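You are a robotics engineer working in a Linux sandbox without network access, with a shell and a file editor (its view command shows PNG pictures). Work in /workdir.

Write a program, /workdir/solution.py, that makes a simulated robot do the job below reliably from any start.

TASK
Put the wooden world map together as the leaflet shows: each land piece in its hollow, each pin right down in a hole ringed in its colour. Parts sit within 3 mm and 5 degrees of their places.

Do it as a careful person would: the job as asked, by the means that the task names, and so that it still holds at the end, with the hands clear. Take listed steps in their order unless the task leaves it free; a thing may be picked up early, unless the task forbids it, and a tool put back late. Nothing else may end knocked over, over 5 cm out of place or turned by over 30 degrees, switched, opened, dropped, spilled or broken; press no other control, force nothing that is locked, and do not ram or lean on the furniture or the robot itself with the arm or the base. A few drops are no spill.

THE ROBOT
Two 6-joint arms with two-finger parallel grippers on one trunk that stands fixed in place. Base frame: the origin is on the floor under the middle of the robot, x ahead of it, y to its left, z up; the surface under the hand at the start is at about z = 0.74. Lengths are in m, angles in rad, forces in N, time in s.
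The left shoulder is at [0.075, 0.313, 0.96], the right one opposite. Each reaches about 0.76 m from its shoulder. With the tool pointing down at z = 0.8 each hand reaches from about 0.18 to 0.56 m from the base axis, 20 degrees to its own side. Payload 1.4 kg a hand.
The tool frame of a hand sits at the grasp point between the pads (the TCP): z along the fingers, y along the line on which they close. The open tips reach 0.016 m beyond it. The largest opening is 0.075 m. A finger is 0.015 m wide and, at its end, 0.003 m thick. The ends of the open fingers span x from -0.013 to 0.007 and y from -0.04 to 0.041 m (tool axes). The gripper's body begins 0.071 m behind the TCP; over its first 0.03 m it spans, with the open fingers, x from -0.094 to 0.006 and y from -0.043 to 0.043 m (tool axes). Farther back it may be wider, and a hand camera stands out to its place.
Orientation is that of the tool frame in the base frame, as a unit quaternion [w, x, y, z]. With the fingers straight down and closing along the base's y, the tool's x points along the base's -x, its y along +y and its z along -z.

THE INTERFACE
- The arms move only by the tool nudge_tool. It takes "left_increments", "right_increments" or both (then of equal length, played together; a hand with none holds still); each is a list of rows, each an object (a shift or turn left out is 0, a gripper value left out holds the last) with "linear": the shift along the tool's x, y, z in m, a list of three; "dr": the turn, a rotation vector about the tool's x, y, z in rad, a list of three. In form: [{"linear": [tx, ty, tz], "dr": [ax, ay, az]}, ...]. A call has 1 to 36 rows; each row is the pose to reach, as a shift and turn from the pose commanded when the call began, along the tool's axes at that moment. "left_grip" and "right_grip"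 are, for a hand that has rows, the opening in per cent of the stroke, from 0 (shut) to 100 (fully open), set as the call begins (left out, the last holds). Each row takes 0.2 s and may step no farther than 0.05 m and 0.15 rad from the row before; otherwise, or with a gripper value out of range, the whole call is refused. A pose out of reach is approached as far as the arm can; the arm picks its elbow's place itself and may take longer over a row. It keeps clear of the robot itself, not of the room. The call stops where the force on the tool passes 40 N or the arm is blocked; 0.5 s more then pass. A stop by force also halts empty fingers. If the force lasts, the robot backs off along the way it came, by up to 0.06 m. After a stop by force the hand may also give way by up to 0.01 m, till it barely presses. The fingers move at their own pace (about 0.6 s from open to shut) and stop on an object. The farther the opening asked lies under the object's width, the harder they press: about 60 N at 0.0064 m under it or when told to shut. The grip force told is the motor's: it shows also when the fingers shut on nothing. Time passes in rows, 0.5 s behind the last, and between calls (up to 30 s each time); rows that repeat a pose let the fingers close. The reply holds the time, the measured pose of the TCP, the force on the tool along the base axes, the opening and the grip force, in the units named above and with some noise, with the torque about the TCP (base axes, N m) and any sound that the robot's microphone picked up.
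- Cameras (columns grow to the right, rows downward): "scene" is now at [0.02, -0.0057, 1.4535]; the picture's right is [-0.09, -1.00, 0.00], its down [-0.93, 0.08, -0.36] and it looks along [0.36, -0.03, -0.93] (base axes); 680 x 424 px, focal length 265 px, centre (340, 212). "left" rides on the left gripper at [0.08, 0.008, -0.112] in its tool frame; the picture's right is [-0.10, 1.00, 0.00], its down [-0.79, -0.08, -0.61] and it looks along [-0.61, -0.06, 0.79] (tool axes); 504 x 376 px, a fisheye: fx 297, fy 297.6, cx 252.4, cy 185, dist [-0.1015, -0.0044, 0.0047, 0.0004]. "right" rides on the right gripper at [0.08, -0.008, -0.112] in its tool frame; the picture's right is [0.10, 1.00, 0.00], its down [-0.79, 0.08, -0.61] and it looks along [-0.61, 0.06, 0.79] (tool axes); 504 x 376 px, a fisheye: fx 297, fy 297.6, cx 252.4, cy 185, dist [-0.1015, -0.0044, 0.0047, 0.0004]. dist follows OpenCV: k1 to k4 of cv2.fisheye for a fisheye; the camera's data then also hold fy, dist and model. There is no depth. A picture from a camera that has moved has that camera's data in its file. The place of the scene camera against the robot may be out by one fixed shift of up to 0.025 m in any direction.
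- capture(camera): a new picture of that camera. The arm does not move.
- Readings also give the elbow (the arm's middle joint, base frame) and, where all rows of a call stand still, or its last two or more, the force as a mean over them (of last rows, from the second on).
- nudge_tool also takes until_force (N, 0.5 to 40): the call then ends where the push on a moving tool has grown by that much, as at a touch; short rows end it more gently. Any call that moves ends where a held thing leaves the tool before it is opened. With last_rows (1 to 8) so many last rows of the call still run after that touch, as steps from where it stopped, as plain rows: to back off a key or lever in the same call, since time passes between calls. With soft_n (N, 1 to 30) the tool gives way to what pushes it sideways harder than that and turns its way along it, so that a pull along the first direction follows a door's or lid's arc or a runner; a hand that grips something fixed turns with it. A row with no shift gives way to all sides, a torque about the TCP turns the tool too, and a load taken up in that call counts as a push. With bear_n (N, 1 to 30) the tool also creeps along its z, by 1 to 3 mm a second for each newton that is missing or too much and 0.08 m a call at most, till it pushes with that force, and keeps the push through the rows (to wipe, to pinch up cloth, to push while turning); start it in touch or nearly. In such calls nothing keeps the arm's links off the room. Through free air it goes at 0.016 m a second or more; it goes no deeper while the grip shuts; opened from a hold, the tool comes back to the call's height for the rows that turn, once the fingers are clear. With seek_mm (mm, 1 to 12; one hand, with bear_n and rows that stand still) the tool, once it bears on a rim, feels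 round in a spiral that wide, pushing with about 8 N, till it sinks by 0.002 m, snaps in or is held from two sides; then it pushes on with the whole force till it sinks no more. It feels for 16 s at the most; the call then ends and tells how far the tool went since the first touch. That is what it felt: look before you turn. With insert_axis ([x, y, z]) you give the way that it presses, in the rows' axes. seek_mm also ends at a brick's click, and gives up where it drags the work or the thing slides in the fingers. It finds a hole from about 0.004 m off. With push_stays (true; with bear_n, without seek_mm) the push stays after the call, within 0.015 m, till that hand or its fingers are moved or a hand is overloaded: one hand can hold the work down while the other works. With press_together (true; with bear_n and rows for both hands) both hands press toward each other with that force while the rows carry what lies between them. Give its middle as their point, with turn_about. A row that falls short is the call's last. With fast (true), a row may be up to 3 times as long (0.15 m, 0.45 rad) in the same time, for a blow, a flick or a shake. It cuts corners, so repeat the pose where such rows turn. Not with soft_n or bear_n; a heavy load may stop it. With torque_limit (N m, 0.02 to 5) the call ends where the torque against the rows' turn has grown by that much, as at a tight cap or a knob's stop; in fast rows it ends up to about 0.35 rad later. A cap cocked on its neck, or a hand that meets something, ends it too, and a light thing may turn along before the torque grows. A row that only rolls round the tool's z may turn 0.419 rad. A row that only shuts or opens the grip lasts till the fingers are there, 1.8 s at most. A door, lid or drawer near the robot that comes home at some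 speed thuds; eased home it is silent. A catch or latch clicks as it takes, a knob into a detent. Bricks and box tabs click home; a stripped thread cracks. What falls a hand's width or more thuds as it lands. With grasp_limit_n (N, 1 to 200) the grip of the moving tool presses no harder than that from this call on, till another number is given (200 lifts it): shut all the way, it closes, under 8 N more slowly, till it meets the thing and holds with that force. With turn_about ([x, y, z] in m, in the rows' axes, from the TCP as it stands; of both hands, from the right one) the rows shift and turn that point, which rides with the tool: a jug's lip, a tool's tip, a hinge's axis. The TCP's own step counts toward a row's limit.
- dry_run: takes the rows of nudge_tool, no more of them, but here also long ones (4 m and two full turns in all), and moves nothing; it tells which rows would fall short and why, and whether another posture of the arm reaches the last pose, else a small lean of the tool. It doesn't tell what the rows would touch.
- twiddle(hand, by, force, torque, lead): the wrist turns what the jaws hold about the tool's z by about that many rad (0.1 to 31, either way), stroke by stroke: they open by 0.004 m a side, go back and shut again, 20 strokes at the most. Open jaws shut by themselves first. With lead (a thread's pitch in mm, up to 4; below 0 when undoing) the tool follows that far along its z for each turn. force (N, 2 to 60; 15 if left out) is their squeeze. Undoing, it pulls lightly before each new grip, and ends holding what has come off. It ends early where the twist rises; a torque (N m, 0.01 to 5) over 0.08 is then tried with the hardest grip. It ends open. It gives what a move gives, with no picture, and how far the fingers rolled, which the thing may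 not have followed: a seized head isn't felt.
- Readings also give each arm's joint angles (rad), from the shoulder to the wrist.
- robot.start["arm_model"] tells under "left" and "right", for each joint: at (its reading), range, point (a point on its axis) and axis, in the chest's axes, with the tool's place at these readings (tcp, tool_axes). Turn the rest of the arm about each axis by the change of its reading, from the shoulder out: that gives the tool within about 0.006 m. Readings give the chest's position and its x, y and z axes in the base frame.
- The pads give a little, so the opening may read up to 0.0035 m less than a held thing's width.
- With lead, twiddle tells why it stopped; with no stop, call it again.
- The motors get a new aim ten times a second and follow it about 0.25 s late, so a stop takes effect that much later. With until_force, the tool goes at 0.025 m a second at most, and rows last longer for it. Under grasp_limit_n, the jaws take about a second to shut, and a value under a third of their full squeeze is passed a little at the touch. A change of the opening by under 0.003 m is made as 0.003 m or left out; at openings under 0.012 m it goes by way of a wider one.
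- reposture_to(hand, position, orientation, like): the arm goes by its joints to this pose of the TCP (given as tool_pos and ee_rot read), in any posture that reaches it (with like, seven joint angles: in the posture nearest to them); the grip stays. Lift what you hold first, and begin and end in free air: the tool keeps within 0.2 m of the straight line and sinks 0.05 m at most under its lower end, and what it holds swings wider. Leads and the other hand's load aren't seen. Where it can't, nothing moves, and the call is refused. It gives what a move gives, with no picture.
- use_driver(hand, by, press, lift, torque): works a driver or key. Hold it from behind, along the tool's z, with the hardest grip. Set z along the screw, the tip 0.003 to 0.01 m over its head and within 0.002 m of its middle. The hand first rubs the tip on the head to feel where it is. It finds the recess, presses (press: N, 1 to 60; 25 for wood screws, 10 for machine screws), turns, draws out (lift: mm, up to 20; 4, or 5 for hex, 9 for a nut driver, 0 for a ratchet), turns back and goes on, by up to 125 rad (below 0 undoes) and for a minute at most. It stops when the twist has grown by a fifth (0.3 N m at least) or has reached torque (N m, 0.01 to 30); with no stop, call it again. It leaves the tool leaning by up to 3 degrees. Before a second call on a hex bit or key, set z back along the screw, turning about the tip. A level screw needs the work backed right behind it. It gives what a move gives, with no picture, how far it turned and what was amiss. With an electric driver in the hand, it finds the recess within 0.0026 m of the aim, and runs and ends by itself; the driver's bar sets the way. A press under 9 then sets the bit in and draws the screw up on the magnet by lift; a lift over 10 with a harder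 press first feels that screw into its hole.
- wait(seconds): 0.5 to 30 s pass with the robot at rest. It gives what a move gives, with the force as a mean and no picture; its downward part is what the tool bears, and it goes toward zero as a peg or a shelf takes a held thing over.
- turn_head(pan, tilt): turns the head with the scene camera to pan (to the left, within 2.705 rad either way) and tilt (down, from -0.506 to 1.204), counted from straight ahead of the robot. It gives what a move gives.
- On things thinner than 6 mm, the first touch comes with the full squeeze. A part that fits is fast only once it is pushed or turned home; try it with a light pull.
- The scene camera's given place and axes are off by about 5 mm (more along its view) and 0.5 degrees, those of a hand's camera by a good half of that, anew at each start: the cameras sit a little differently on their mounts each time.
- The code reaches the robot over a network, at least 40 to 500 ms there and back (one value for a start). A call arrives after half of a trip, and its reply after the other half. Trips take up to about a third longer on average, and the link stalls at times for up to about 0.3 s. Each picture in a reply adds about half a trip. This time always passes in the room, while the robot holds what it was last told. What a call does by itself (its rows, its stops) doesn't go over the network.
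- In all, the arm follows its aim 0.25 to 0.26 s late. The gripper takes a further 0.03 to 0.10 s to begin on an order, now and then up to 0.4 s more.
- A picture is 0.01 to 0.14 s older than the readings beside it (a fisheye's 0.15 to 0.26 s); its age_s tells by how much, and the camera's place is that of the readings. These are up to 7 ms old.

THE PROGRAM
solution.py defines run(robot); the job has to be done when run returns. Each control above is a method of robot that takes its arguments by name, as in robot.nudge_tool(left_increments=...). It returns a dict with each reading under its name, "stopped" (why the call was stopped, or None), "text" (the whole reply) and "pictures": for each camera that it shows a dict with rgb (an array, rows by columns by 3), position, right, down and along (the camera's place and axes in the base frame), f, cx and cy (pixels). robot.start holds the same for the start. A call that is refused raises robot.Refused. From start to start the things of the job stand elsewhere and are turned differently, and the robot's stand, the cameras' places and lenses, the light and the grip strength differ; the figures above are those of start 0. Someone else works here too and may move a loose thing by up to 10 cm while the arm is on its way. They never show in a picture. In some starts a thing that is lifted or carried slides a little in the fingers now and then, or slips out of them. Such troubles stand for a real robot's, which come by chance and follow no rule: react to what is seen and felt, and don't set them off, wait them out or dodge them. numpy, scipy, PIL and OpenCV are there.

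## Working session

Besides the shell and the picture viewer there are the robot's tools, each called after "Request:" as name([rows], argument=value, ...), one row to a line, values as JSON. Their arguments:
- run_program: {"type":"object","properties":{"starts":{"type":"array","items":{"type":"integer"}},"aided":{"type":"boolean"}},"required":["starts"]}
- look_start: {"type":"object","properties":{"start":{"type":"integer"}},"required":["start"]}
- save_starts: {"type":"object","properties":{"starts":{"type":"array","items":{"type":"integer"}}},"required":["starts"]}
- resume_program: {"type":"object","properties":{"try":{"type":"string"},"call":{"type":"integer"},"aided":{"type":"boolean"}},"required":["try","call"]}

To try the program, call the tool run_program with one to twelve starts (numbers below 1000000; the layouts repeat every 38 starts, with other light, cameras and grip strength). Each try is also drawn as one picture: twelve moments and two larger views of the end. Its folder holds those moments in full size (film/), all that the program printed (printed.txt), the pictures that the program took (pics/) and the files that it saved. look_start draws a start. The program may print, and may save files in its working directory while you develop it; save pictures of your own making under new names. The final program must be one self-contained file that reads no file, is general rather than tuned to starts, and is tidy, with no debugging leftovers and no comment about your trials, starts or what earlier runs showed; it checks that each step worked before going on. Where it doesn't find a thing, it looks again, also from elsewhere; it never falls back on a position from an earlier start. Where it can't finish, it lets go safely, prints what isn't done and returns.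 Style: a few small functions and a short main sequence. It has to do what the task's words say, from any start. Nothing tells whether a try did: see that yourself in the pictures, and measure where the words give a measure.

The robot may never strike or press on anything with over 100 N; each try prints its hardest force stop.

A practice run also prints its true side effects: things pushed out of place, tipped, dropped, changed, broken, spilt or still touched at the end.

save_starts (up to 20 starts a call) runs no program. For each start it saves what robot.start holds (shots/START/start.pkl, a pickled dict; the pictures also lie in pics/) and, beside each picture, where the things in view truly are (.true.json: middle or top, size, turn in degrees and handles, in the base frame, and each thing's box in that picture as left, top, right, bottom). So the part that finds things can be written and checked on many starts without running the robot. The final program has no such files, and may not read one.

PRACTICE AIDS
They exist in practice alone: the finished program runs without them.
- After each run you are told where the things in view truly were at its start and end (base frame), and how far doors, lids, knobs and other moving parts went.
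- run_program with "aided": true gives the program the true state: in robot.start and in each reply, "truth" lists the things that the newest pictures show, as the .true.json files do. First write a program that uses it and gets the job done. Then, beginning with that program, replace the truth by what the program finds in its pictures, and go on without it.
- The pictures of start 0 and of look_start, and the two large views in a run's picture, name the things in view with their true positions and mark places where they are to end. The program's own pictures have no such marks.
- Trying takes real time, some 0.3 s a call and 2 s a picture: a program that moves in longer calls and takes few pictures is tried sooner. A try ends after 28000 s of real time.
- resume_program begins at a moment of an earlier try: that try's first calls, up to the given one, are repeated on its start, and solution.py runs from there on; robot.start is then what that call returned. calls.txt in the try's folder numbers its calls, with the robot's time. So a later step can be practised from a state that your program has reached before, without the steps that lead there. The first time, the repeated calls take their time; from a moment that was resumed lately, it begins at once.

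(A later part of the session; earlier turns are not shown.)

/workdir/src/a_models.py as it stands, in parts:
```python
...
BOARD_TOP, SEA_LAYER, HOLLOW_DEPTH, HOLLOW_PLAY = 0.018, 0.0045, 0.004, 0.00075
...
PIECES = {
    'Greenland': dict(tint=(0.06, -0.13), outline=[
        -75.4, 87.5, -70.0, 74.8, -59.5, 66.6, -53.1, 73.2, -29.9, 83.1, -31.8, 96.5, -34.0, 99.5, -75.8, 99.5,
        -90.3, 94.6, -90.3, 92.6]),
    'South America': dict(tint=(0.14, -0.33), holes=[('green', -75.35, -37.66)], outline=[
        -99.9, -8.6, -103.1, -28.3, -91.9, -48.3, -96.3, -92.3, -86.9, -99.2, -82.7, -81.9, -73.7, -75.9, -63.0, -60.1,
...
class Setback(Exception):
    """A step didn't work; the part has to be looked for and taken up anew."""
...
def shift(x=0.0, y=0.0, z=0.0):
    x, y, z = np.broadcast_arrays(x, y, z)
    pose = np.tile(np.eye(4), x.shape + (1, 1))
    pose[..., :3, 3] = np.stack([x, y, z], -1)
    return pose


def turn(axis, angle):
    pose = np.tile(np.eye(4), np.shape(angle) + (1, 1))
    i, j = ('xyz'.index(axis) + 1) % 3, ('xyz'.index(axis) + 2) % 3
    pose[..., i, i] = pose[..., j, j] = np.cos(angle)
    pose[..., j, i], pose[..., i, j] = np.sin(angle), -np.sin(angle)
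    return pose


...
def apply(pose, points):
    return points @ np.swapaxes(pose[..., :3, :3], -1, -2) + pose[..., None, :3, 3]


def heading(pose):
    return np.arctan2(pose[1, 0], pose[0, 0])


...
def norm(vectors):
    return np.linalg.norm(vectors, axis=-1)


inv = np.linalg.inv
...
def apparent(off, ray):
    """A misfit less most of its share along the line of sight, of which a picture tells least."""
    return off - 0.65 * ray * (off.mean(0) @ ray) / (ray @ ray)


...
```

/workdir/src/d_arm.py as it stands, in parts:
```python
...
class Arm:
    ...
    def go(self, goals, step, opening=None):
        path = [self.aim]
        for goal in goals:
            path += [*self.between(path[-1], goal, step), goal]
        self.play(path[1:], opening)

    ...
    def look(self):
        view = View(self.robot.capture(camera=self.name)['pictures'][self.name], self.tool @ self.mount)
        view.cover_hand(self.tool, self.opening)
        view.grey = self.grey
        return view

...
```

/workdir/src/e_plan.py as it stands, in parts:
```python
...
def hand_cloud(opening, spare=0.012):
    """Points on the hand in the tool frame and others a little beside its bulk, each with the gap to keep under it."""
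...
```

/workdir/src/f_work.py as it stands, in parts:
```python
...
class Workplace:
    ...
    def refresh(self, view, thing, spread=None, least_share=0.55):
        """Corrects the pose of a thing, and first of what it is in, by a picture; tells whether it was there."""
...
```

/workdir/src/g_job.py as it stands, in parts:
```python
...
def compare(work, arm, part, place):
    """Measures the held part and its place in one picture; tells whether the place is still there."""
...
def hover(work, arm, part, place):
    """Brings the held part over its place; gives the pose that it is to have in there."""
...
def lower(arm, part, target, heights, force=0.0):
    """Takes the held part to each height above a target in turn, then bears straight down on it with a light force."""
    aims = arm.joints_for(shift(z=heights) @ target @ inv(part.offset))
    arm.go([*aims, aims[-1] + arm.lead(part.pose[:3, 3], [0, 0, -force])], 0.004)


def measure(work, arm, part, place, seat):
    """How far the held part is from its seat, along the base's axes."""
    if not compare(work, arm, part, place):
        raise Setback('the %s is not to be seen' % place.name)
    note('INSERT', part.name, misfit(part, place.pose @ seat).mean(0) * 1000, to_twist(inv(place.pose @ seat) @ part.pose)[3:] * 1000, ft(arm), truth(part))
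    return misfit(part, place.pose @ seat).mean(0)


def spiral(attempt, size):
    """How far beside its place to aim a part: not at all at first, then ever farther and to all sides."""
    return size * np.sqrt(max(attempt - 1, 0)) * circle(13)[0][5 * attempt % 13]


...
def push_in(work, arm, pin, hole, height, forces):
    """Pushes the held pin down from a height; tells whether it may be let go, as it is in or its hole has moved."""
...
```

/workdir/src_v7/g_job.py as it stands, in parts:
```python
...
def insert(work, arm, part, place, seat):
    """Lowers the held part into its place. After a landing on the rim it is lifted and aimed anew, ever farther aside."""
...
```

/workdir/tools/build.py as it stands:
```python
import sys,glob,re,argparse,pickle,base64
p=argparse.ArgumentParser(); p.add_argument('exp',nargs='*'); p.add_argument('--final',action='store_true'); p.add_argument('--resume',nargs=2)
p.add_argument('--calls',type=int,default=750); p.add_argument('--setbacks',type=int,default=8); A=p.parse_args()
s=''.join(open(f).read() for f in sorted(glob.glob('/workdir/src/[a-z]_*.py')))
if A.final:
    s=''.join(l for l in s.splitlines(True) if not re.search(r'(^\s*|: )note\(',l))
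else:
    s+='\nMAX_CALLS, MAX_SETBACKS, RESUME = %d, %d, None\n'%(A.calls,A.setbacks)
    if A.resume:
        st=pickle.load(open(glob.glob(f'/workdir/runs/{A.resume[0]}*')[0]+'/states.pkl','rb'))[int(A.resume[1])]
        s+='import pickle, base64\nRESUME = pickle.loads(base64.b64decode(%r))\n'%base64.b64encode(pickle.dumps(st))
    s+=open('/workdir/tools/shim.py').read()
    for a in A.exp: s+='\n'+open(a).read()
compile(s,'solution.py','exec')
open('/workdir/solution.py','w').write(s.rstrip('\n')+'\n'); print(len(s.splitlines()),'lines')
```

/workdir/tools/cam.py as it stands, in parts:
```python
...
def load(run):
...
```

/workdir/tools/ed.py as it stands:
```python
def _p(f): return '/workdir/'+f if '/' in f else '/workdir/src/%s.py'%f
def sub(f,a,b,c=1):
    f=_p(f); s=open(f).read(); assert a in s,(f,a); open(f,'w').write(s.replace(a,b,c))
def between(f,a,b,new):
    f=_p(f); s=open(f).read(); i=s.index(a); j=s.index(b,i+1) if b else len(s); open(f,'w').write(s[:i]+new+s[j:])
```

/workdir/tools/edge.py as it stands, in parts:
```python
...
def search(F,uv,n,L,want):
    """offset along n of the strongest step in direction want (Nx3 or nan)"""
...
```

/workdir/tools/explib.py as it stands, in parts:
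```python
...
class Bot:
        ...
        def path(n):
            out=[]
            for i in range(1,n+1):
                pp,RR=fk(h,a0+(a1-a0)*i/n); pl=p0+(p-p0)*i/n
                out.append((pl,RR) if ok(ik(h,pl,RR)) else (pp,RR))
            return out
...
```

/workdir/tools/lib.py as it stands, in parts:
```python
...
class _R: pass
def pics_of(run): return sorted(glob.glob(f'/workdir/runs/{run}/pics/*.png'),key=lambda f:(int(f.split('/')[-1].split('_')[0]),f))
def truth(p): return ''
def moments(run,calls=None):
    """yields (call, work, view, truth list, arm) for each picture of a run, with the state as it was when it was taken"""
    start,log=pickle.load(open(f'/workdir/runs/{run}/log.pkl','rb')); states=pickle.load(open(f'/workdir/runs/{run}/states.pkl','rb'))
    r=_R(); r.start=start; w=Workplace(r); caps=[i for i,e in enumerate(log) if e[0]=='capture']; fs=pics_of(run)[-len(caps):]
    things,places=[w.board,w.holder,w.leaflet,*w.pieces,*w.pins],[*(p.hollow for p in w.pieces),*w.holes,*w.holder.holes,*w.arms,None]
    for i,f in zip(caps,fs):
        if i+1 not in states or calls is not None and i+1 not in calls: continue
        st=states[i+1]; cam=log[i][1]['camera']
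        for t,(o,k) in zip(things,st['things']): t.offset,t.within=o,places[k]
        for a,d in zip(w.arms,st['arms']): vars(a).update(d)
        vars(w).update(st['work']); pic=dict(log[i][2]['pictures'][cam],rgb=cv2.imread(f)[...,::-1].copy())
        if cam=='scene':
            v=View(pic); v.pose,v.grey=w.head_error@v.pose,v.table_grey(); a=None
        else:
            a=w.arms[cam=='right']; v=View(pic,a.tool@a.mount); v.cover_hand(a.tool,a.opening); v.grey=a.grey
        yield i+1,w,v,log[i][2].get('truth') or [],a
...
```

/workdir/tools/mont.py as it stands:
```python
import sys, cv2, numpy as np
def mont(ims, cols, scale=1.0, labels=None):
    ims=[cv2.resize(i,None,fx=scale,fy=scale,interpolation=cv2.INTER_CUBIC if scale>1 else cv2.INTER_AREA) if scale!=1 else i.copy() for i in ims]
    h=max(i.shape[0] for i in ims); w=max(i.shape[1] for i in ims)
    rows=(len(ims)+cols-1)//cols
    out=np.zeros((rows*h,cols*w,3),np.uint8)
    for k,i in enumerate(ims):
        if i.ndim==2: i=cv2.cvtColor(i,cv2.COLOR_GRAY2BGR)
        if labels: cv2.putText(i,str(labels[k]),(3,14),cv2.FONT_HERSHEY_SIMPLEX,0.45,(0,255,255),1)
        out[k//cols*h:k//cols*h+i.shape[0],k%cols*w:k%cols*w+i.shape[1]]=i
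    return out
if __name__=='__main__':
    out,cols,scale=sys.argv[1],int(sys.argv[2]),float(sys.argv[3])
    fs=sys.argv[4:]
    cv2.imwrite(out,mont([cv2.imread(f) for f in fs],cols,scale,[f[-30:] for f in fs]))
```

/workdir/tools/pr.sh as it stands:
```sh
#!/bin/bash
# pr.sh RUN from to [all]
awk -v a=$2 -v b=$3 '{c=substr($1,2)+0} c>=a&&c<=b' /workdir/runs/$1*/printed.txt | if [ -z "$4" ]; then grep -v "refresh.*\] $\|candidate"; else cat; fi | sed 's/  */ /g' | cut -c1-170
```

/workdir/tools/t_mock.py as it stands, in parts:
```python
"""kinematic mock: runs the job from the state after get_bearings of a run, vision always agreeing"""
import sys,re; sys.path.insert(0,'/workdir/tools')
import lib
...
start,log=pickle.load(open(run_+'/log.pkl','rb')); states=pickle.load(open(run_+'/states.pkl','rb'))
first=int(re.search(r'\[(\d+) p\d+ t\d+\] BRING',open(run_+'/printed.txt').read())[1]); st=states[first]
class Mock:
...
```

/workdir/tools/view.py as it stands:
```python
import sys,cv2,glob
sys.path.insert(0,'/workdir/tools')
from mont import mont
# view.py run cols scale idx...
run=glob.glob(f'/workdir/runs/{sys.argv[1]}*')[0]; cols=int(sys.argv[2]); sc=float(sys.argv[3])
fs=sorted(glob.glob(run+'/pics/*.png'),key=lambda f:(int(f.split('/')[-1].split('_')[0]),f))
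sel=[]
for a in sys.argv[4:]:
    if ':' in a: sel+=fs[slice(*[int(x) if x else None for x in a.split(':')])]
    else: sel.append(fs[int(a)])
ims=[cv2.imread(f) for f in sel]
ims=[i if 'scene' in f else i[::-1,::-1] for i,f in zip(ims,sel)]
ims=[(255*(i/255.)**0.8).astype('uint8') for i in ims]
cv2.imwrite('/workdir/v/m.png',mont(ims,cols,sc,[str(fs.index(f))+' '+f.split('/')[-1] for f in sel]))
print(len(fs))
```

View /workdir/v/m1.png

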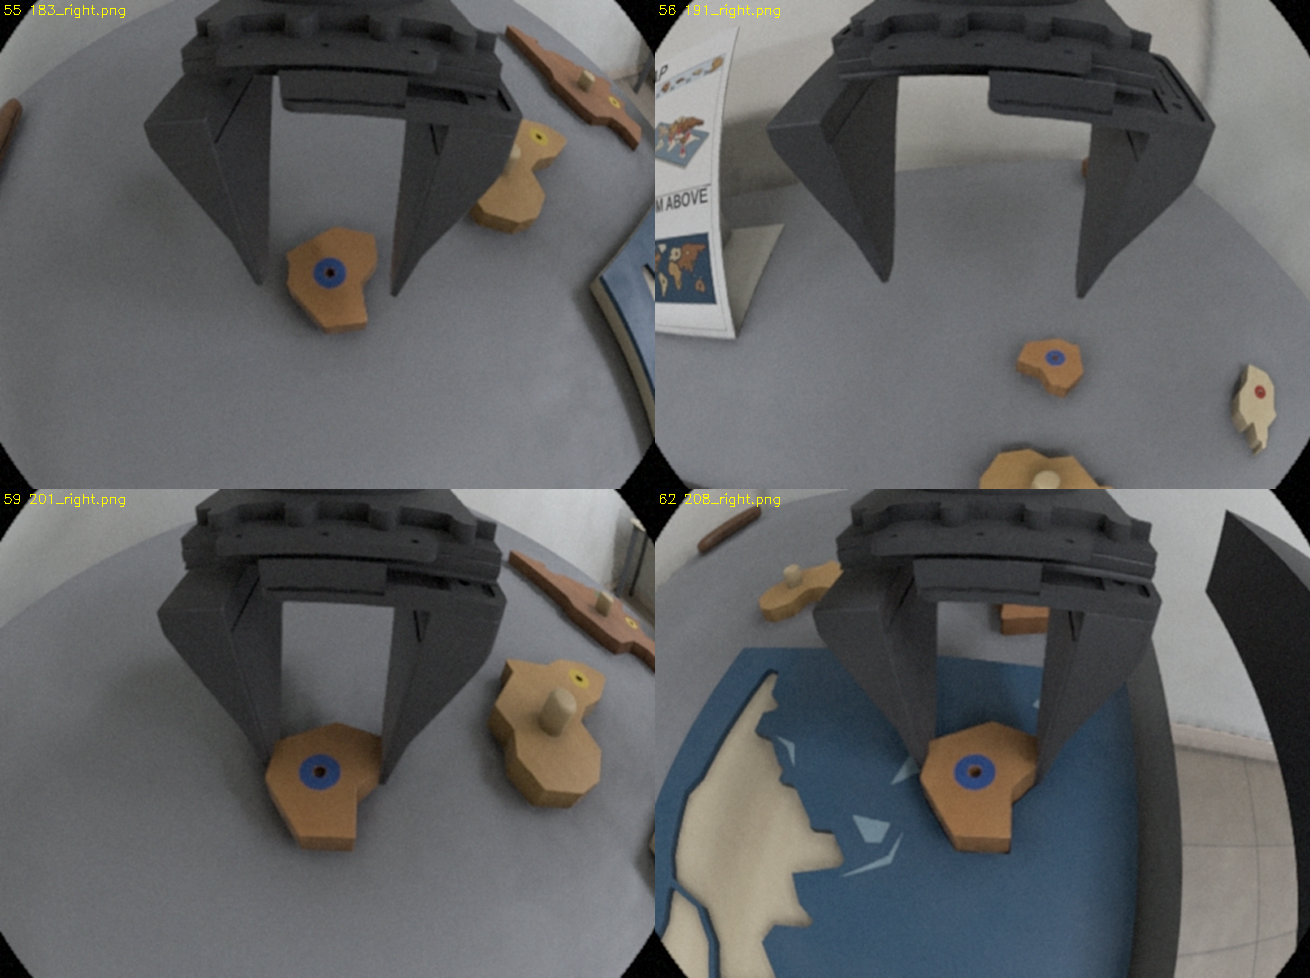

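```bash
cd /workdir && cat > tools/t_bite.py <<'E'
import sys,re; sys.path.insert(0,'/workdir/tools')
from lib import *
names=list(PIECES)
for d in sorted(sum([glob.glob('/workdir/runs/'+a+'*') for a in sys.argv[1:]],[])):
    S=pickle.load(open(d+'/states.pkl','rb')); groups=[]
    for l in open(d+'/printed.txt'):
        if ' plan ' in l: groups.append([])
        m=re.search(r'\[(\d+) p.*INSERT ([A-Z][\w ]+) \[(.*?)\] \[(.*?)\] \[(.*?)\]',l)
        if m: groups[-1].append((int(m[1]),m[2],np.array(m[3].split(),float),np.array(m[5].split(),float)))
    for g in groups:
        if not g or PIECES[g[0][1]].get('knob'): continue
        off=S[g[1][0]]['things'][3+names.index(g[0][1])][0]
        tip=apply(inv(off),np.array([[0.007,.02,.016],[-.0065,.02,.015],[0.007,-.02,.016],[-.0065,-.02,.015]]))[:,2].min()*1000
        if len(g)>4 or tip<5 or g[-1][2][2]>1.5: print(d[-3:],g[0][0],g[0][1][:6],'n',len(g),'tip %.1f'%tip,'z0 %.1f'%g[0][2][2],'zend %.1f'%g[-1][2][2],'F %.0f'%g[-1][3][2])
E
python tools/t_bite.py 031 032
```

```text
350 142 Austra n 2 tip 4.4 z0 7.4 zend -0.0 F 5
350 164 Europe n 2 tip 4.5 z0 7.9 zend 0.7 F 4
362 72 Greenl n 5 tip 5.7 z0 10.3 zend -0.4 F 2
362 101 South  n 2 tip 5.0 z0 9.9 zend 0.2 F 3
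362 145 Austra n 3 tip 7.7 z0 8.0 zend 2.4 F 10
363 149 Austra n 3 tip 4.8 z0 8.2 zend 0.6 F 10
365 78 Greenl n 15 tip 6.9 z0 7.9 zend 5.3 F 6
369 217 Austra n 2 tip 7.5 z0 8.0 zend 1.7 F 10
374 62 Greenl n 2 tip 4.4 z0 10.2 zend 0.8 F 2
374 141 Austra n 8 tip 7.7 z0 7.7 zend 0.3 F 3
375 155 Austra n 15 tip 3.2 z0 7.5 zend 5.1 F 4
375 205 Austra n 5 tip 6.6 z0 7.6 zend -0.5 F 3
377 160 Austra n 6 tip 5.1 z0 8.8 zend 1.4 F 15
377 201 Europe n 3 tip 4.7 z0 8.1 zend 0.6 F 6
379 139 Austra n 8 tip 6.1 z0 8.2 zend 0.7 F 12
379 175 Europe n 3 tip 3.8 z0 9.3 zend 1.3 F 6
390 157 Austra n 6 tip 9.0 z0 7.1 zend 0.7 F 3
396 133 Austra n 15 tip 5.8 z0 7.7 zend 5.1 F 8
396 211 Europe n 3 tip 4.7 z0 7.4 zend 1.2 F 4
398 111 South  n 2 tip 3.4 z0 8.7 zend 2.2 F 10
398 162 Austra n 3 tip 3.9 z0 4.5 zend 1.7 F 4
404 83 Greenl n 5 tip 6.2 z0 8.4 zend 0.9 F 5
404 163 Austra n 5 tip 8.9 z0 8.4 zend -1.6 F 4
404 193 Europe n 2 tip 4.7 z0 9.8 zend 0.3 F 3
405 174 Austra n 15 tip 2.2 z0 7.2 zend 4.9 F 15
405 225 Austra n 2 tip 4.6 z0 7.4 zend 0.4 F 11
406 204 Europe n 15 tip 2.8 z0 10.5 zend 5.3 F 7
417 86 South  n 5 tip 6.2 z0 8.8 zend -0.2 F 2
```

```bash
cd /workdir && cat > tools/t_att.py <<'E'
import sys,re,glob,numpy as np,collections
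for kind,pat in (('piece','[A-Z][\w ]+'),('pin','\w+ pin')):
  G=[]
  for d in sorted(sum([glob.glob('/workdir/runs/'+a+'*') for a in sys.argv[1:]],[])):
    for l in open(d+'/printed.txt'):
        if ' plan ' in l: G.append([])
        m=re.search(r'\[(\d+) p.*INSERT (%s) \[(.*?)\] \[(.*?)\] \[(.*?)\]'%pat,l)
        if m: G[-1].append((m[2],np.array(m[3].split(),float),np.array(m[4].split(),float)))
  G=[g for g in G if len(g)>1]
  print(kind,sorted(collections.Counter(len(g)-1 for g in G).items()))
  if kind=='piece':
    for n in set(g[0][0] for g in G): print(n,round(np.mean([len(g)-1 for g in G if g[0][0]==n]),1),end='; ')
  for k in range(1,6):
    r=np.array([np.hypot(*g[k][1][:2]) for g in G if len(g)>k+1]); print('\n miss',k,len(r),np.percentile(r,[10,25,50,75,90]).round(1) if len(r) else '',end='')
  print()
E
python -W ignore tools/t_att.py 031 032
```

```text
piece [(1, 81), (2, 53), (3, 16), (4, 9), (5, 2), (7, 4), (10, 2), (12, 1), (14, 5)]
Australia 3.6; North America 2.3; South America 1.5; Africa 2.7; Asia 2.0; Europe 2.2; Greenland 2.0; 
 miss 1 92 [0.8 1.1 1.4 2.2 2.8]
 miss 2 39 [0.6 1.  1.5 1.9 2.7]
 miss 3 23 [0.6 0.8 1.5 2.2 2.6]
 miss 4 14 [0.4 0.5 0.9 1.9 2.5]
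 miss 5 12 [0.9 1.2 2.3 3.  3.7]
pin [(1, 146), (2, 29), (3, 3), (4, 4), (5, 3)]

 miss 1 39 [1.4 1.7 2.1 3.2 4. ]
 miss 2 10 [0.5 1.2 1.6 2.4 2.7]
 miss 3 7 [0.6 1.1 1.9 2.2 2.5]
 miss 4 3 [0.8 1.  1.5 1.7 1.7]
 miss 5 0 
```

```bash
cd /workdir && tools/pr.sh 032_start403 58 122 all | grep -v candidate | cut -c1-140; tools/pr.sh 032_start404 48 80 all | cut -c1-140;  python tools/view.py 032_start403 3 0.9 33 34 35 38 39 40
```

```text
 [61 p29 t175] pins ['yellow', 'yellow', 'red', 'red', 'green', 'green', None, 'blue']
 [61 p29 t175] streaks [ nan 2.24]
 [63 p30 t180] refresh leaflet 1.00 [ 1.19 -0.62 0.7 11.39 4.03 -0.03] 
 [63 p30 t180] pins ['yellow', 'yellow', 'red', 'red', 'green', 'green', 'blue', 'blue']
 [63 p30 t180] BRING Greenland hollow cpu 18
 [65 p31 t185] plan Greenland left to hollow [ 0.52 -0.01] cost 1.67 hold 139 lean 0.60 leeway 0.0
 [67 p32 t190] refresh Greenland 0.98 [0.63 2.02 0.44 6.34 1.37 4.37] 
 [68 p32 t192] at [-1.22 -0.68 -0.98 1.47 2.88 -3.36] [0.3 0.1 0.3]
 [69 p33 t192] refresh Greenland 1.00 [ 0.09 -0.29 -0.46 1.67 1.73 2.18] 
 [72 p33 t197] at [ 0.51 -0.04 0.34 -2.02 0.25 -4.77] [ 0.4 -1.5 -0.1]
 [73 p33 t199] width 43.7 42.6
 [74 p34 t199] refresh Greenland 0.86 [-2.37 2.03 -0.7 20.27 9.49 -6.88] 
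 [77 p35 t208] refresh Greenland 0.16 [-0.07 -0.05 -0.01 -3.75 6.98 -4.18] LOW
 [77 p35 t208] refresh Greenland 0.15 [-0.03 -0.14 0.29 5.04 17.7 -7.41] LOW
 [77 p35 t208] refresh Greenland 0.16 [-0.07 -0.05 -0.01 -3.75 6.98 -4.18] LOW
 [77 p35 t208] SETBACK the Greenland has slipped in the fingers
 [86 p36 t233] plan Greenland left to hollow [ 0.52 -0.01] cost 1.99 hold 120 lean 0.45 leeway 0.0
 [88 p37 t239] refresh Greenland 0.99 [-0.64 1.91 2.66 4.68 3.19 -6.01] 
 [89 p37 t242] at [-1.63 0.32 -1.09 -2.67 1.29 1.65] [0.3 0.9 0.2]
 [90 p38 t242] refresh Greenland 1.00 [ 0.25 -0.37 -0.16 -4. 3.44 -1.91] 
 [93 p38 t247] at [-0.2 -0.44 0.53 -0.05 -2.57 -1.75] [0.1 0.8 0.6]
 [94 p38 t249] width 44.2 42.0
 [95 p39 t249] refresh Greenland 0.93 [-0.25 1.38 -1.07 11.74 2.83 -4.16] 
 [98 p40 t260] refresh Greenland 0.29 [ 1.22 -0.91 2.09 35.82 24.84 -20.62] LOW
 [98 p40 t260] refresh Greenland 0.47 [ 1.79 -0.52 1.99 88.3 -43.19 -102.27] LOW
 [98 p40 t260] refresh Greenland 0.29 [ 1.22 -0.91 2.09 35.82 24.84 -20.62] LOW
 [98 p40 t260] SETBACK the Greenland has slipped in the fingers
 [107 p41 t285] plan Greenland left to hollow [ 0.52 -0.01] cost 2.26 hold 129 lean 0.45 leeway 0.0
 [109 p42 t291] refresh Greenland 0.98 [-1.11 1. 2.84 3.99 3.97 -3.66] 
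 [110 p42 t294] at [-0.86 0.23 -0.37 2.52 -1.6 -6.94] [-0.6 0.2 0.6]
 [111 p43 t294] refresh Greenland 0.99 [-0.18 -0.35 -0.42 0.62 -2.33 0.37] 
 [113 p43 t297] at [ 0.53 0.51 -0.04 0.78 2.08 -3.18] [ 1.1 0.1 -0.8]
 [114 p43 t299] width 44.1 42.2
 [115 p44 t299] refresh Greenland 0.99 [-1.4 1.5 -0.77 14.66 11.35 -3.35] 
 [118 p45 t310] refresh Greenland 0.80 [ 0.4 -0.19 0.12 0.45 2.18 -3.47] 
 [118 p45 t310] refresh board 0.99 [ 4.93 3.21 -0.24 3.9 0.25 -7.7 ] 
 [120 p46 t313] refresh Greenland 0.92 [ 0.22 -0.15 0.2 -1.27 -7.23 -1.32] 
 [120 p46 t313] refresh board 0.96 [ 1.99 -0.54 0.2 2.45 1.04 -2.18] 
 [120 p46 t313] INSERT Greenland [-0.42 2.48 5.27] [ -6.18 -12.89 3.88] [ 0.7 -0.1 -0.7] T[0.533, -0.008] [0.76, 0.775] t1
 [122 p47 t318] refresh Greenland 0.98 [ 0.08 -0.23 0.17 0.83 -3.26 -4.76] 
 [122 p47 t318] refresh board 0.97 [ 0.21 0.96 -0.42 -0.38 -1.54 -0.08] 
 [122 p47 t318] INSERT Greenland [ 0.74 -0.16 -1.04] [ 3.81 -5.56 -3.66] [-0.2 0. 1.9] T[0.534, -0.01] [0.754, 0.768] t0
 [49 p23 t126] candidate blue pin level 0.740 score 0.85 share 1.00 gap -0.1 [437.49 370.7 745.74]
 [49 p23 t126] candidate blue pin level 0.740 score 0.84 share 1.00 gap -0.2 [440.17 388.5 745.69]
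 [49 p23 t126] candidate blue pin level 0.740 score 0.68 share 1.00 gap 0.4 [437.25 370.67 746.28]
 [49 p23 t126] candidate blue pin level 0.740 score 0.68 share 1.00 gap -0.6 [437.7 370.72 745.31]
 [49 p23 t126] candidate blue pin level 0.740 score 0.68 share 1.00 gap 0.3 [439.97 388.48 746.18]
 [49 p23 t126] candidate blue pin level 0.740 score 0.67 share 1.00 gap -0.6 [440.37 388.52 745.25]
 [49 p23 t126] candidate blue pin level 0.761 score 0.69 share 1.00 gap 5.4 [435.52 370.35 751.3 ]
 [49 p23 t126] candidate blue pin level 0.761 score 0.67 share 1.00 gap 5.3 [438.22 388.17 751.17]
 [49 p23 t126] candidate blue pin level 0.761 score 0.62 share 1.00 gap 6.1 [437.88 388.13 751.94]
 [49 p23 t126] candidate blue pin level 0.761 score 0.62 share 1.00 gap 6.2 [435.24 370.32 752.04]
 [49 p23 t126] candidate blue pin level 0.761 score 0.61 share 1.00 gap 3.9 [436.14 370.44 749.73]
 [49 p23 t126] candidate blue pin level 0.761 score 0.60 share 1.00 gap 3.3 [438.98 388.28 749.17]
 [49 p23 t126] streaks [34.23 1.62]
 [49 p23 t126] BRING Greenland hollow cpu 17
 [51 p24 t128] candidate Greenland level 0.740 score 0.89 share 0.98 gap -1.4 [440.81 314.97 738.64]
 [51 p24 t128] candidate Greenland level 0.761 score 0.81 share 0.98 gap -1.3 [440.75 314.94 738.71]
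 [51 p24 t128] candidate Greenland level 0.761 score 0.62 share 0.59 gap -0.9 [427.34 303.5 739.23]
 [51 p24 t128] plan Greenland left to hollow [0.5 0.1] cost 0.55 hold 171 lean 0.00 leeway 0.0
 [53 p25 t131] refresh Greenland 0.03 [ 1.7 4.98 1.01 0.43 -0.11 -5.14] LOW
 [53 p25 t131] SETBACK the Greenland is no longer where it was
 [57 p26 t138] candidate Greenland level 0.740 score 0.82 share 1.00 gap -2.0 [492.74 322.04 738.06]
 [57 p26 t138] candidate Greenland level 0.761 score 0.86 share 0.99 gap -1.9 [492.67 322.16 738.16]
 [57 p26 t138] plan Greenland left to hollow [0.5 0.1] cost 1.04 hold 207 lean 0.00 leeway 0.0
 [59 p27 t140] refresh Greenland 1.00 [-0.35 -0.58 -2.95 -2.99 -1.43 3.03] 
 [60 p27 t142] at [ 1.08 -1.43 -2.08 1.74 -7.14 3.83] [-0.6 0.7 0.3]
 [61 p28 t142] refresh Greenland 1.00 [ 0.26 1.05 -0.33 3.64 1.52 2.45] 
 [64 p28 t145] at [-0.77 -0.21 0.39 2.64 -2.27 -1.68] [-0.1 -0.9 -0.9]
 [65 p28 t147] width 37.1 31.7
 [66 p28 t148] SETBACK the fingers missed the Greenland
 [70 p29 t156] candidate Greenland level 0.740 score 0.88 share 0.99 gap -2.7 [488.32 316.66 737.28]
 [70 p29 t156] candidate Greenland level 0.761 score 0.78 share 0.99 gap -2.7 [488.28 316.71 737.36]
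 [70 p29 t156] plan Greenland left to hollow [0.5 0.1] cost 1.23 hold 172 lean 0.15 leeway 0.0
 [72 p30 t159] refresh Greenland 0.98 [-1.64 0.05 -1.85 -3.93 1.89 2.25] 
 [73 p30 t161] at [ 1.24 1.64 -2.52 -3.94 -3.98 -1.11] [ 0. -0.3 0.8]
 [74 p31 t161] refresh Greenland 0.98 [ 0.34 0.47 -0.96 -1. -2.48 -1.06] 
 [76 p31 t163] at [ 0.22 0.33 -0.82 -1.89 -3.35 -0.33] [-1.2 0.2 0. ]
 [77 p31 t164] width 42.2 40.7
 [78 p32 t164] refresh Greenland 0.92 [-1.29 0.4 -0.23 3.27 5.64 -7.34] 
200
```

View /workdir/v/m.png

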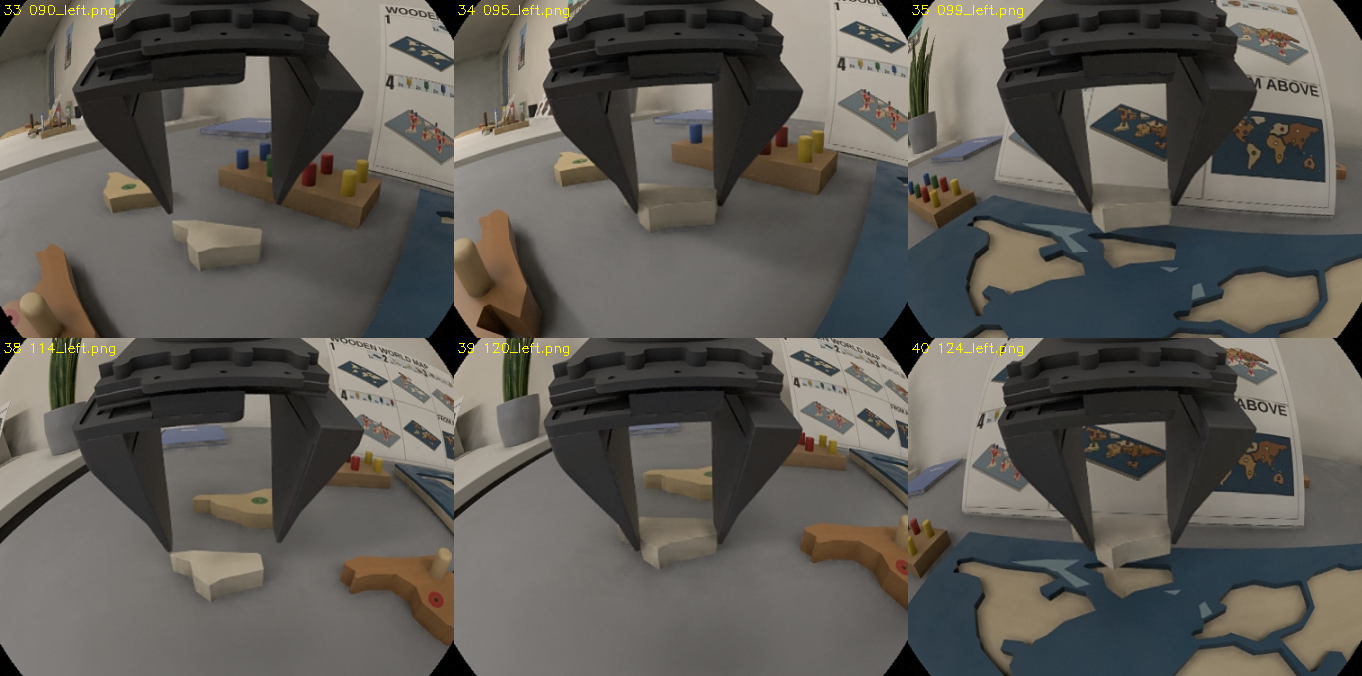

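```bash
cd /workdir && cat > /tmp/e.py <<'E'
import sys; sys.path.insert(0,'tools')
from ed import *
between('g_job',"def compare(","def hover(",'''def compare(work, arm, part, place):
    """Measures the held part and its place in one picture; tells whether the place is still there.

    A pin, or a pale piece high in front of the leaflet, may not stand out; it is then taken to be held as before.
    """
    view = arm.look()
    seen = work.refresh(view, part) or isinstance(part, Pin) or work.refresh(view, part, [0.006] * 3 + [0.2] * 3)
    high_up = (part.pose - place.pose)[2, 3] > 0.018
    if arm.opening < 0.005 or not (seen or high_up or work.refresh(view, part, least_share=0.3)):
        raise Setback('the %s has slipped in the fingers' % part.name)
    return work.refresh(view, place)


''')
between('g_job',"def fit_piece(","def push_in(",'''def has_dropped_in(arm, piece, off):
    """Whether a held piece with this misfit is in its hollow, as deep as the fingertips beside it let it go."""
    tips = apply(inv(piece.offset), hand_cloud(arm.opening)[0])[:, 2].min()
    off = off - [0, 0, np.clip(SEA_LAYER - tips, 0, 0.001)]
    ray = (piece.pose - arm.tool @ arm.mount)[:3, 3]
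    return norm(apparent(off[None], ray))[0] < 0.002 and off[2] < HOLLOW_DEPTH - 0.0012


def fit_piece(work, arm, piece, hollow, seat):
    """Lowers the held piece into its hollow. After a landing on the rim it is lifted and aimed anew."""
    target = hollow.pose @ seat
    lower(arm, piece, target, [hollow.depth + 0.003])
    off = measure(work, arm, piece, hollow, seat)
    floor = np.clip(hollow.depth + 0.004 - off[2], -0.004, 0)
    for attempt in range(14):
        yaw = heading(inv(hollow.pose @ seat) @ piece.pose)
        target = shift(*0.8 * (spiral(attempt, 0.0004) - off[:2])) @ target @ turn('z', -0.8 * yaw)
        lower(arm, piece, target, (hollow.depth + 0.008, floor + hollow.depth - 0.001, floor - 0.008))
        off = measure(work, arm, piece, hollow, seat)
        if has_dropped_in(arm, piece, off):
            return
    raise Setback("%s doesn't go into its hollow" % piece.name)


''')
E
python /tmp/e.py; tools/pr.sh 032_start405 280 345 | cut -c1-140
```

```text
 [280 p100 t570] plan Asia right to hollow [ 0.36 -0.28] cost 0.08 hold 81 lean 0.01 leeway 0.0
 [283 p101 t575] at [-0.09 -0.63 -1.59 -0.61 -4.97 1.84] [-0.1 0.3 0.9]
 [286 p102 t577] at [ 0.26 -0.03 0. 2.27 -3.93 -0.65] [-1.7 0.8 0.7]
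 [287 p102 t578] width 14.0 13.7
 [293 p105 t588] INSERT Asia [-0.65 -1.88 7.65] [ 3.82 -0.76 0.8 ] [ 0.8 -0.3 -0.7] T[0.381, -0.272] [0.762, 0.795] t1
 [295 p106 t592] INSERT Asia [ 0.75 -0.17 4.03] [ 4.13 -1.85 1.11] [-1. -0.3 5.6] T[0.382, -0.27] [0.758, 0.791] t1
 [297 p107 t596] INSERT Asia [ 0.59 -0.16 2.44] [36.85 -9.04 2.51] [-1.1 -0.5 5.2] T[0.382, -0.27] [0.754, 0.792] t3
 [302 p108 t605] CHECK Asia [ 0.58 -0.33 1.93] app 1.9 top 4.6 T[0.381, -0.27] [0.753, 0.792] t3
 [304 p109 t609] CHECK Asia [0.51 1.37 1.72] app 2.3 top 5.4 T[0.381, -0.27] [0.753, 0.792] t3
 [308 p111 t615] CHECK Asia [ 0.58 -0.32 1.91] app 1.8 top 4.5 T[0.381, -0.27] [0.753, 0.792] t3
 [310 p112 t619] CHECK Asia [0.48 1.27 1.78] app 2.2 top 5.4 T[0.381, -0.27] [0.753, 0.792] t3
 [312 p113 t625] CHECK Asia [ 0.64 -0.79 1.62] app 1.9 top 4.3 T[0.381, -0.27] [0.753, 0.792] t3
 [312 p113 t625] SETBACK the Asia doesn't sit right
 [316 p114 t633] plan Asia right to hollow [ 0.36 -0.28] cost 0.28 hold 117 lean 0.04 leeway 0.0
 [319 p115 t638] at [-0.01 -0.42 -1.28 3.6 -1.14 0.97] [-0.2 -0.4 0.3]
 [322 p116 t640] at [ 0.78 -0.24 -0.06 0.6 -2.94 3.06] [-0.5 -0.3 1.2]
 [323 p116 t642] width 14.0 13.9
 [329 p119 t650] INSERT Asia [-0.22 0.35 7.66] [ 4. -4.62 -0.94] [ 0. -0.8 0. ] T[0.381, -0.27] [0.762, 0.794] t0
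 [331 p120 t653] INSERT Asia [-0.18 -0.25 -0.37] [-0.06 -3.87 -4.54] [-0.8 -0.1 3.7] T[0.382, -0.27] [0.754, 0.786] t0
 [336 p121 t662] CHECK Asia [ 0.2 -0.34 -0.44] app 0.4 top -0.0 T[0.382, -0.27] [0.754, 0.786] t0
 [336 p121 t662] BRING blue pin hole in Australia cpu 24
 [336 p121 t662] plan blue pin left to hole in Australia [ 0.26 -0.31] cost 2.47 hold 7 lean 0.70 leeway 0.0
 [340 p122 t677] at [-2.95 -0.5 -2.57 0.4 -2.4 -1.28] [-0.6 0.1 1. ]
 [344 p123 t680] at [ 0.06 -0.23 -0.01 -1.43 -0.76 -0.58] [-0.2 0.9 1.1]
 [345 p123 t682] width 12.0 10.6
```

```bash
cd /workdir && cat > tools/t_chk.py <<'E'
import sys,re,glob,numpy as np
A=[];B=[]
for d in sorted(sum([glob.glob('/workdir/runs/'+a+'*') for a in sys.argv[1:]],[])):
    for l in open(d+'/printed.txt'):
        m=re.search(r'\[(\d+) p.*CHECK ([A-Z][\w ]+) .*app (\S+) top (\S+) T\[.*?\] \[(.*?), (.*?)\] t(\d+)',l)
        if m: A.append((d[-3:],m[1],m[2][:5],float(m[3]),float(m[4]),int(m[7])>0 or float(m[5])>0.7545,m[5],m[7]))
        m=re.search(r'\[(\d+) p.*CHECK (\w+) pin .*proud (\S+) T\[.*?\] \[(.*?), (.*?)\] t(\d+)',l)
        if m and float(m[4])>0.75: B.append((d[-3:],m[1],m[2],float(m[3]),round(float(m[5])*1000-786),int(m[6])))
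g=np.array([a[3:5] for a in A if not a[5]]); print('seated',len(g),np.percentile(g,[50,90,99,100],axis=0).T)
print('not seated',[a for a in A if a[5] and a[4]<4.2])
print('pins down',np.percentile([b[3] for b in B if b[4]==0],[50,90,99,100]),sum(b[4]==0 for b in B)); print([b for b in B if b[4]!=0 or b[5]>1][:20])
E
python tools/t_chk.py 031 032
```

```text
seated 334 [[ 0.7  1.2  1.4  1.9]
 [-0.1  0.2  0.5  0.8]]
not seated [('362', '156', 'Austr', 1.5, 4.0, True, '0.753', '9'), ('362', '167', 'Austr', 1.5, 4.0, True, '0.753', '9'), ('369', '837', 'North', 3.9, 0.3, True, '0.759', '0'), ('369', '839', 'North', 3.9, 0.5, True, '0.759', '0'), ('369', '845', 'North', 4.1, 0.4, True, '0.759', '0'), ('369', '849', 'North', 8.0, 2.3, True, '0.759', '0')]
pins down [0.1   0.5   0.843 1.1  ] 358
[('369', '829', 'red', 0.2, 5, 0), ('369', '837', 'blue', 0.5, 5, 0), ('369', '837', 'red', 0.3, 5, 0)]
```

```bash
cd /workdir && cat tools/t_mock.py; python tools/build.py --final; awk 'length>120{print FNR": "length}' solution.py | wc -l; awk 'length>130{print FNR": "length}' solution.py | tr '\n' ' '; python -m pyflakes solution.py; python -m pycodestyle --version
```

```text
"""kinematic mock: runs the job from the state after get_bearings of a run, vision always agreeing"""
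import sys,re; sys.path.insert(0,'/workdir/tools')
import lib
from lib import *
run_=glob.glob('/workdir/runs/'+sys.argv[1]+'*')[0]
start,log=pickle.load(open(run_+'/log.pkl','rb')); states=pickle.load(open(run_+'/states.pkl','rb'))
first=int(re.search(r'\[(\d+) p\d+ t\d+\] BRING',open(run_+'/printed.txt').read())[1]); st=states[first]
class Mock:
    class Refused(Exception): pass
    def __init__(s): s.start=start; s.pose={}; s.width={}; s.t=0; s.calls=0
    def reply(s):
        r=dict(text='',stopped=None,time_s=s.t); s.calls+=1
        for n,p in s.pose.items():
            r[n+'_tool_pos']=p[:3,3].tolist(); r[n+'_ee_rot']=np.roll(Rotation.from_matrix(p[:3,:3]).as_quat(),1).tolist(); r[n+'_width']=s.width[n]; r[n+'_joint angles']=[0]*7
        return r
    def nudge_tool(s,**k):
        for n in s.pose:
            rows=k.get(n+'_increments')
            if rows:
                assert 1<=len(rows)<=36
                P=[np.eye(4)]+[from_twist(r['linear']+r['dr']) for r in rows]
                for a,b in zip(P,P[1:]):
                    t=to_twist(inv(a)@b); assert norm(t[:3])<=0.05 and norm(t[3:])<=0.15,t
                s.pose[n]=s.pose[n]@P[-1]; s.t+=0.2*len(rows)+0.8
                if n+'_grip' in k: s.width[n]=max(k[n+'_grip']*0.00075,W[0])
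        return s.reply()
    def dry_run(s,**k): assert 1<=len(list(k.values())[0])<=36; return dict(text='every row is in reach')
    def reposture_to(s,**k): return s.reply()
r=Mock(); w=Workplace(r); W=[0]
things,places=[w.board,w.holder,w.leaflet,*w.pieces,*w.pins],[*(p.hollow for p in w.pieces),*w.holes,*w.holder.holes,*w.arms,None]
for t,(o,k) in zip(things,st['things']): t.offset,t.within=o,places[k]
for a,d in zip(w.arms,st['arms']): vars(a).update(d); r.pose[a.name]=forward(a.base,a.aim); r.width[a.name]=a.opening
vars(w).update(st['work']); w.unparked=[w.arms[k] for k in st['unparked']]
class V:
    def __init__(s,a): s.pose=a.tool@a.mount
Arm.look=lambda a:V(a)
Workplace.refresh=lambda *a,**k:True
Workplace.recognise=lambda *a,**k:True
Workplace.count_pins=lambda *a,**k:True
_shut=lib.shut_on
def shut(arm,part,width): W[0]=width; _shut(arm,part,width); W[0]=0
lib.shut_on=shut
lib.measure=lambda *a:np.zeros(3)
_push=lib.push_in
lib.push_in=lambda *a:_push(*a) or True
_td=Arm.touch_down
def td(a,tool): _td(a,tool); a.go([a.joints_for(tool)],0.01)
Arm.touch_down=td
lib.ft=lambda a:0
lib.note=lambda *a:print(*a) if a[0] in ('SETBACK','RESYNC') or len(sys.argv)>2 else None
lib.Workplace=lambda robot:w; lib.get_bearings=lambda w:True
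lib.run(r); print(r.calls,r.t)
1688 lines
23
558: 132 562: 134 738: 131 1163: 141 
python3.13: No module named pyflakes
python3.13: No module named pycodestyle
```

```bash
cd /workdir && awk 'length>120 && !/note\(/{print FILENAME":"FNR": "$0}' src/*.py
```

```text
src/a_models.py:226:         self.tints = [tint] + [PIN_TINTS[colour] for colour in PIN_TINTS if any(hole[0] in (colour, None) for hole in holes)]
src/a_models.py:227:         self.holes = [Place('hole in ' + name, shift(*np.array([x, y]) / 1000 - middle, thick), self, SHAFT_LENGTH, colour)
src/a_models.py:277:             rows.append(edge(at_height(radius * ring, z), around * (way if end_seen else -way), OFF_PIN[self.colour], shown))
src/a_models.py:293:         self.hollows = {piece: widened(piece.outline, HOLLOW_PLAY) + piece.hollow.offset[:2, 3] for piece in self.pieces}
src/b_vision.py:60:         score = np.einsum('nsc,nc->ns', profile[:, 2:] - profile[:, :-2], changes) / (profile.mean((1, 2))[:, None] + 10)
src/b_vision.py:82:             slopes = np.stack([self.project(apply(pose, points + 1e-5 * axis)) - pixels for axis in np.eye(3)], -1) / 1e-5
src/c_find.py:10:     layers = [(widened(board.outline, 0.02), -1), (board.outline, 1), *((hollow, -1) for hollow in board.hollows.values())]
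src/c_find.py:33:     matches = [(score, pose, slab) for slab in slabs for score, pose in view.matches(slab, (0.45, 0), (0.33, 0.75), TABLE, 40, hide)
src/c_find.py:37:         overlaps = [inside(widened(other.outline, 0.003), apply(inv(found[other]) @ pose, slab.cloud[::5])).mean() for other in found]
src/d_arm.py:26:     bend = np.arccos(np.clip((out ** 2 + up ** 2 - UPPER_ARM ** 2 - FOREARM ** 2) / (2 * UPPER_ARM * FOREARM), -1, 0.995))
src/d_arm.py:102:         return 'every row is in reach' in self.robot.dry_run(**{self.name + '_increments': self.rows(within_limits(path))})['text']
src/d_arm.py:155:         levers = (apply(self.tool_at(self.joints + 1e-4 * np.eye(6)) @ inv(self.tool), point[None])[:, 0] - point) / 1e-4
src/d_arm.py:185:         fits = [view.fit(lambda eye: finger_edges(self.opening), shift(x, y, -0.7 * x), [0.01] * 3 + [0.004] * 3, (8, 6, 4, 3, 2))
src/e_plan.py:120:     """With a corner of the shut fingertips on a pin's head; best leaning back, which aims the push away from the base."""
src/f_work.py:38:         taken = np.vstack([self.not_table, *(apply(thing.pose, thing.cloud[::7])[:, :2] for thing in self.things(but=part))])
src/f_work.py:110:         if self.board.pose is None or norm(apply(seen, self.board.cloud) - apply(self.board.pose, self.board.cloud)).max() > self.head_doubt:
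src/f_work.py:136:                 visited.append(norm((joints[:, None] - joints[visited]) * [1.5, 1.5, 1.5, 1.5, 1.5, 0.6]).min(1).argmax())
src/f_work.py:189:             hide = [part for part in self.things() if part is not thing and (part in self.pins or part.within in self.arms)]
src/f_work.py:228:             seen = find_board(view, thing, point[:2], 0.13, heading(thing.pose) + np.radians(np.arange(-45, 46, 3)), 0.02)
src/f_work.py:263:         """Where a thing was last, then where the head sees it, then all over the table; and how many looks each gets."""
src/f_work.py:288:         if part.pose is not None and any(self.check(view, part) for view in self.views_of(part.pose[:3, 3], 3, SIDE_LOOK)):
src/g_job.py:154:     """Sets the held pin's point into a hole and pushes it in. After a landing on the rim it is lifted and aimed anew."""
src/g_job.py:183:     arm, tool, width, place = first_leg(work.arms, heights, part, part.holds, goal, lambda: work.stops(part, goal.pose[:3, 3]))
```

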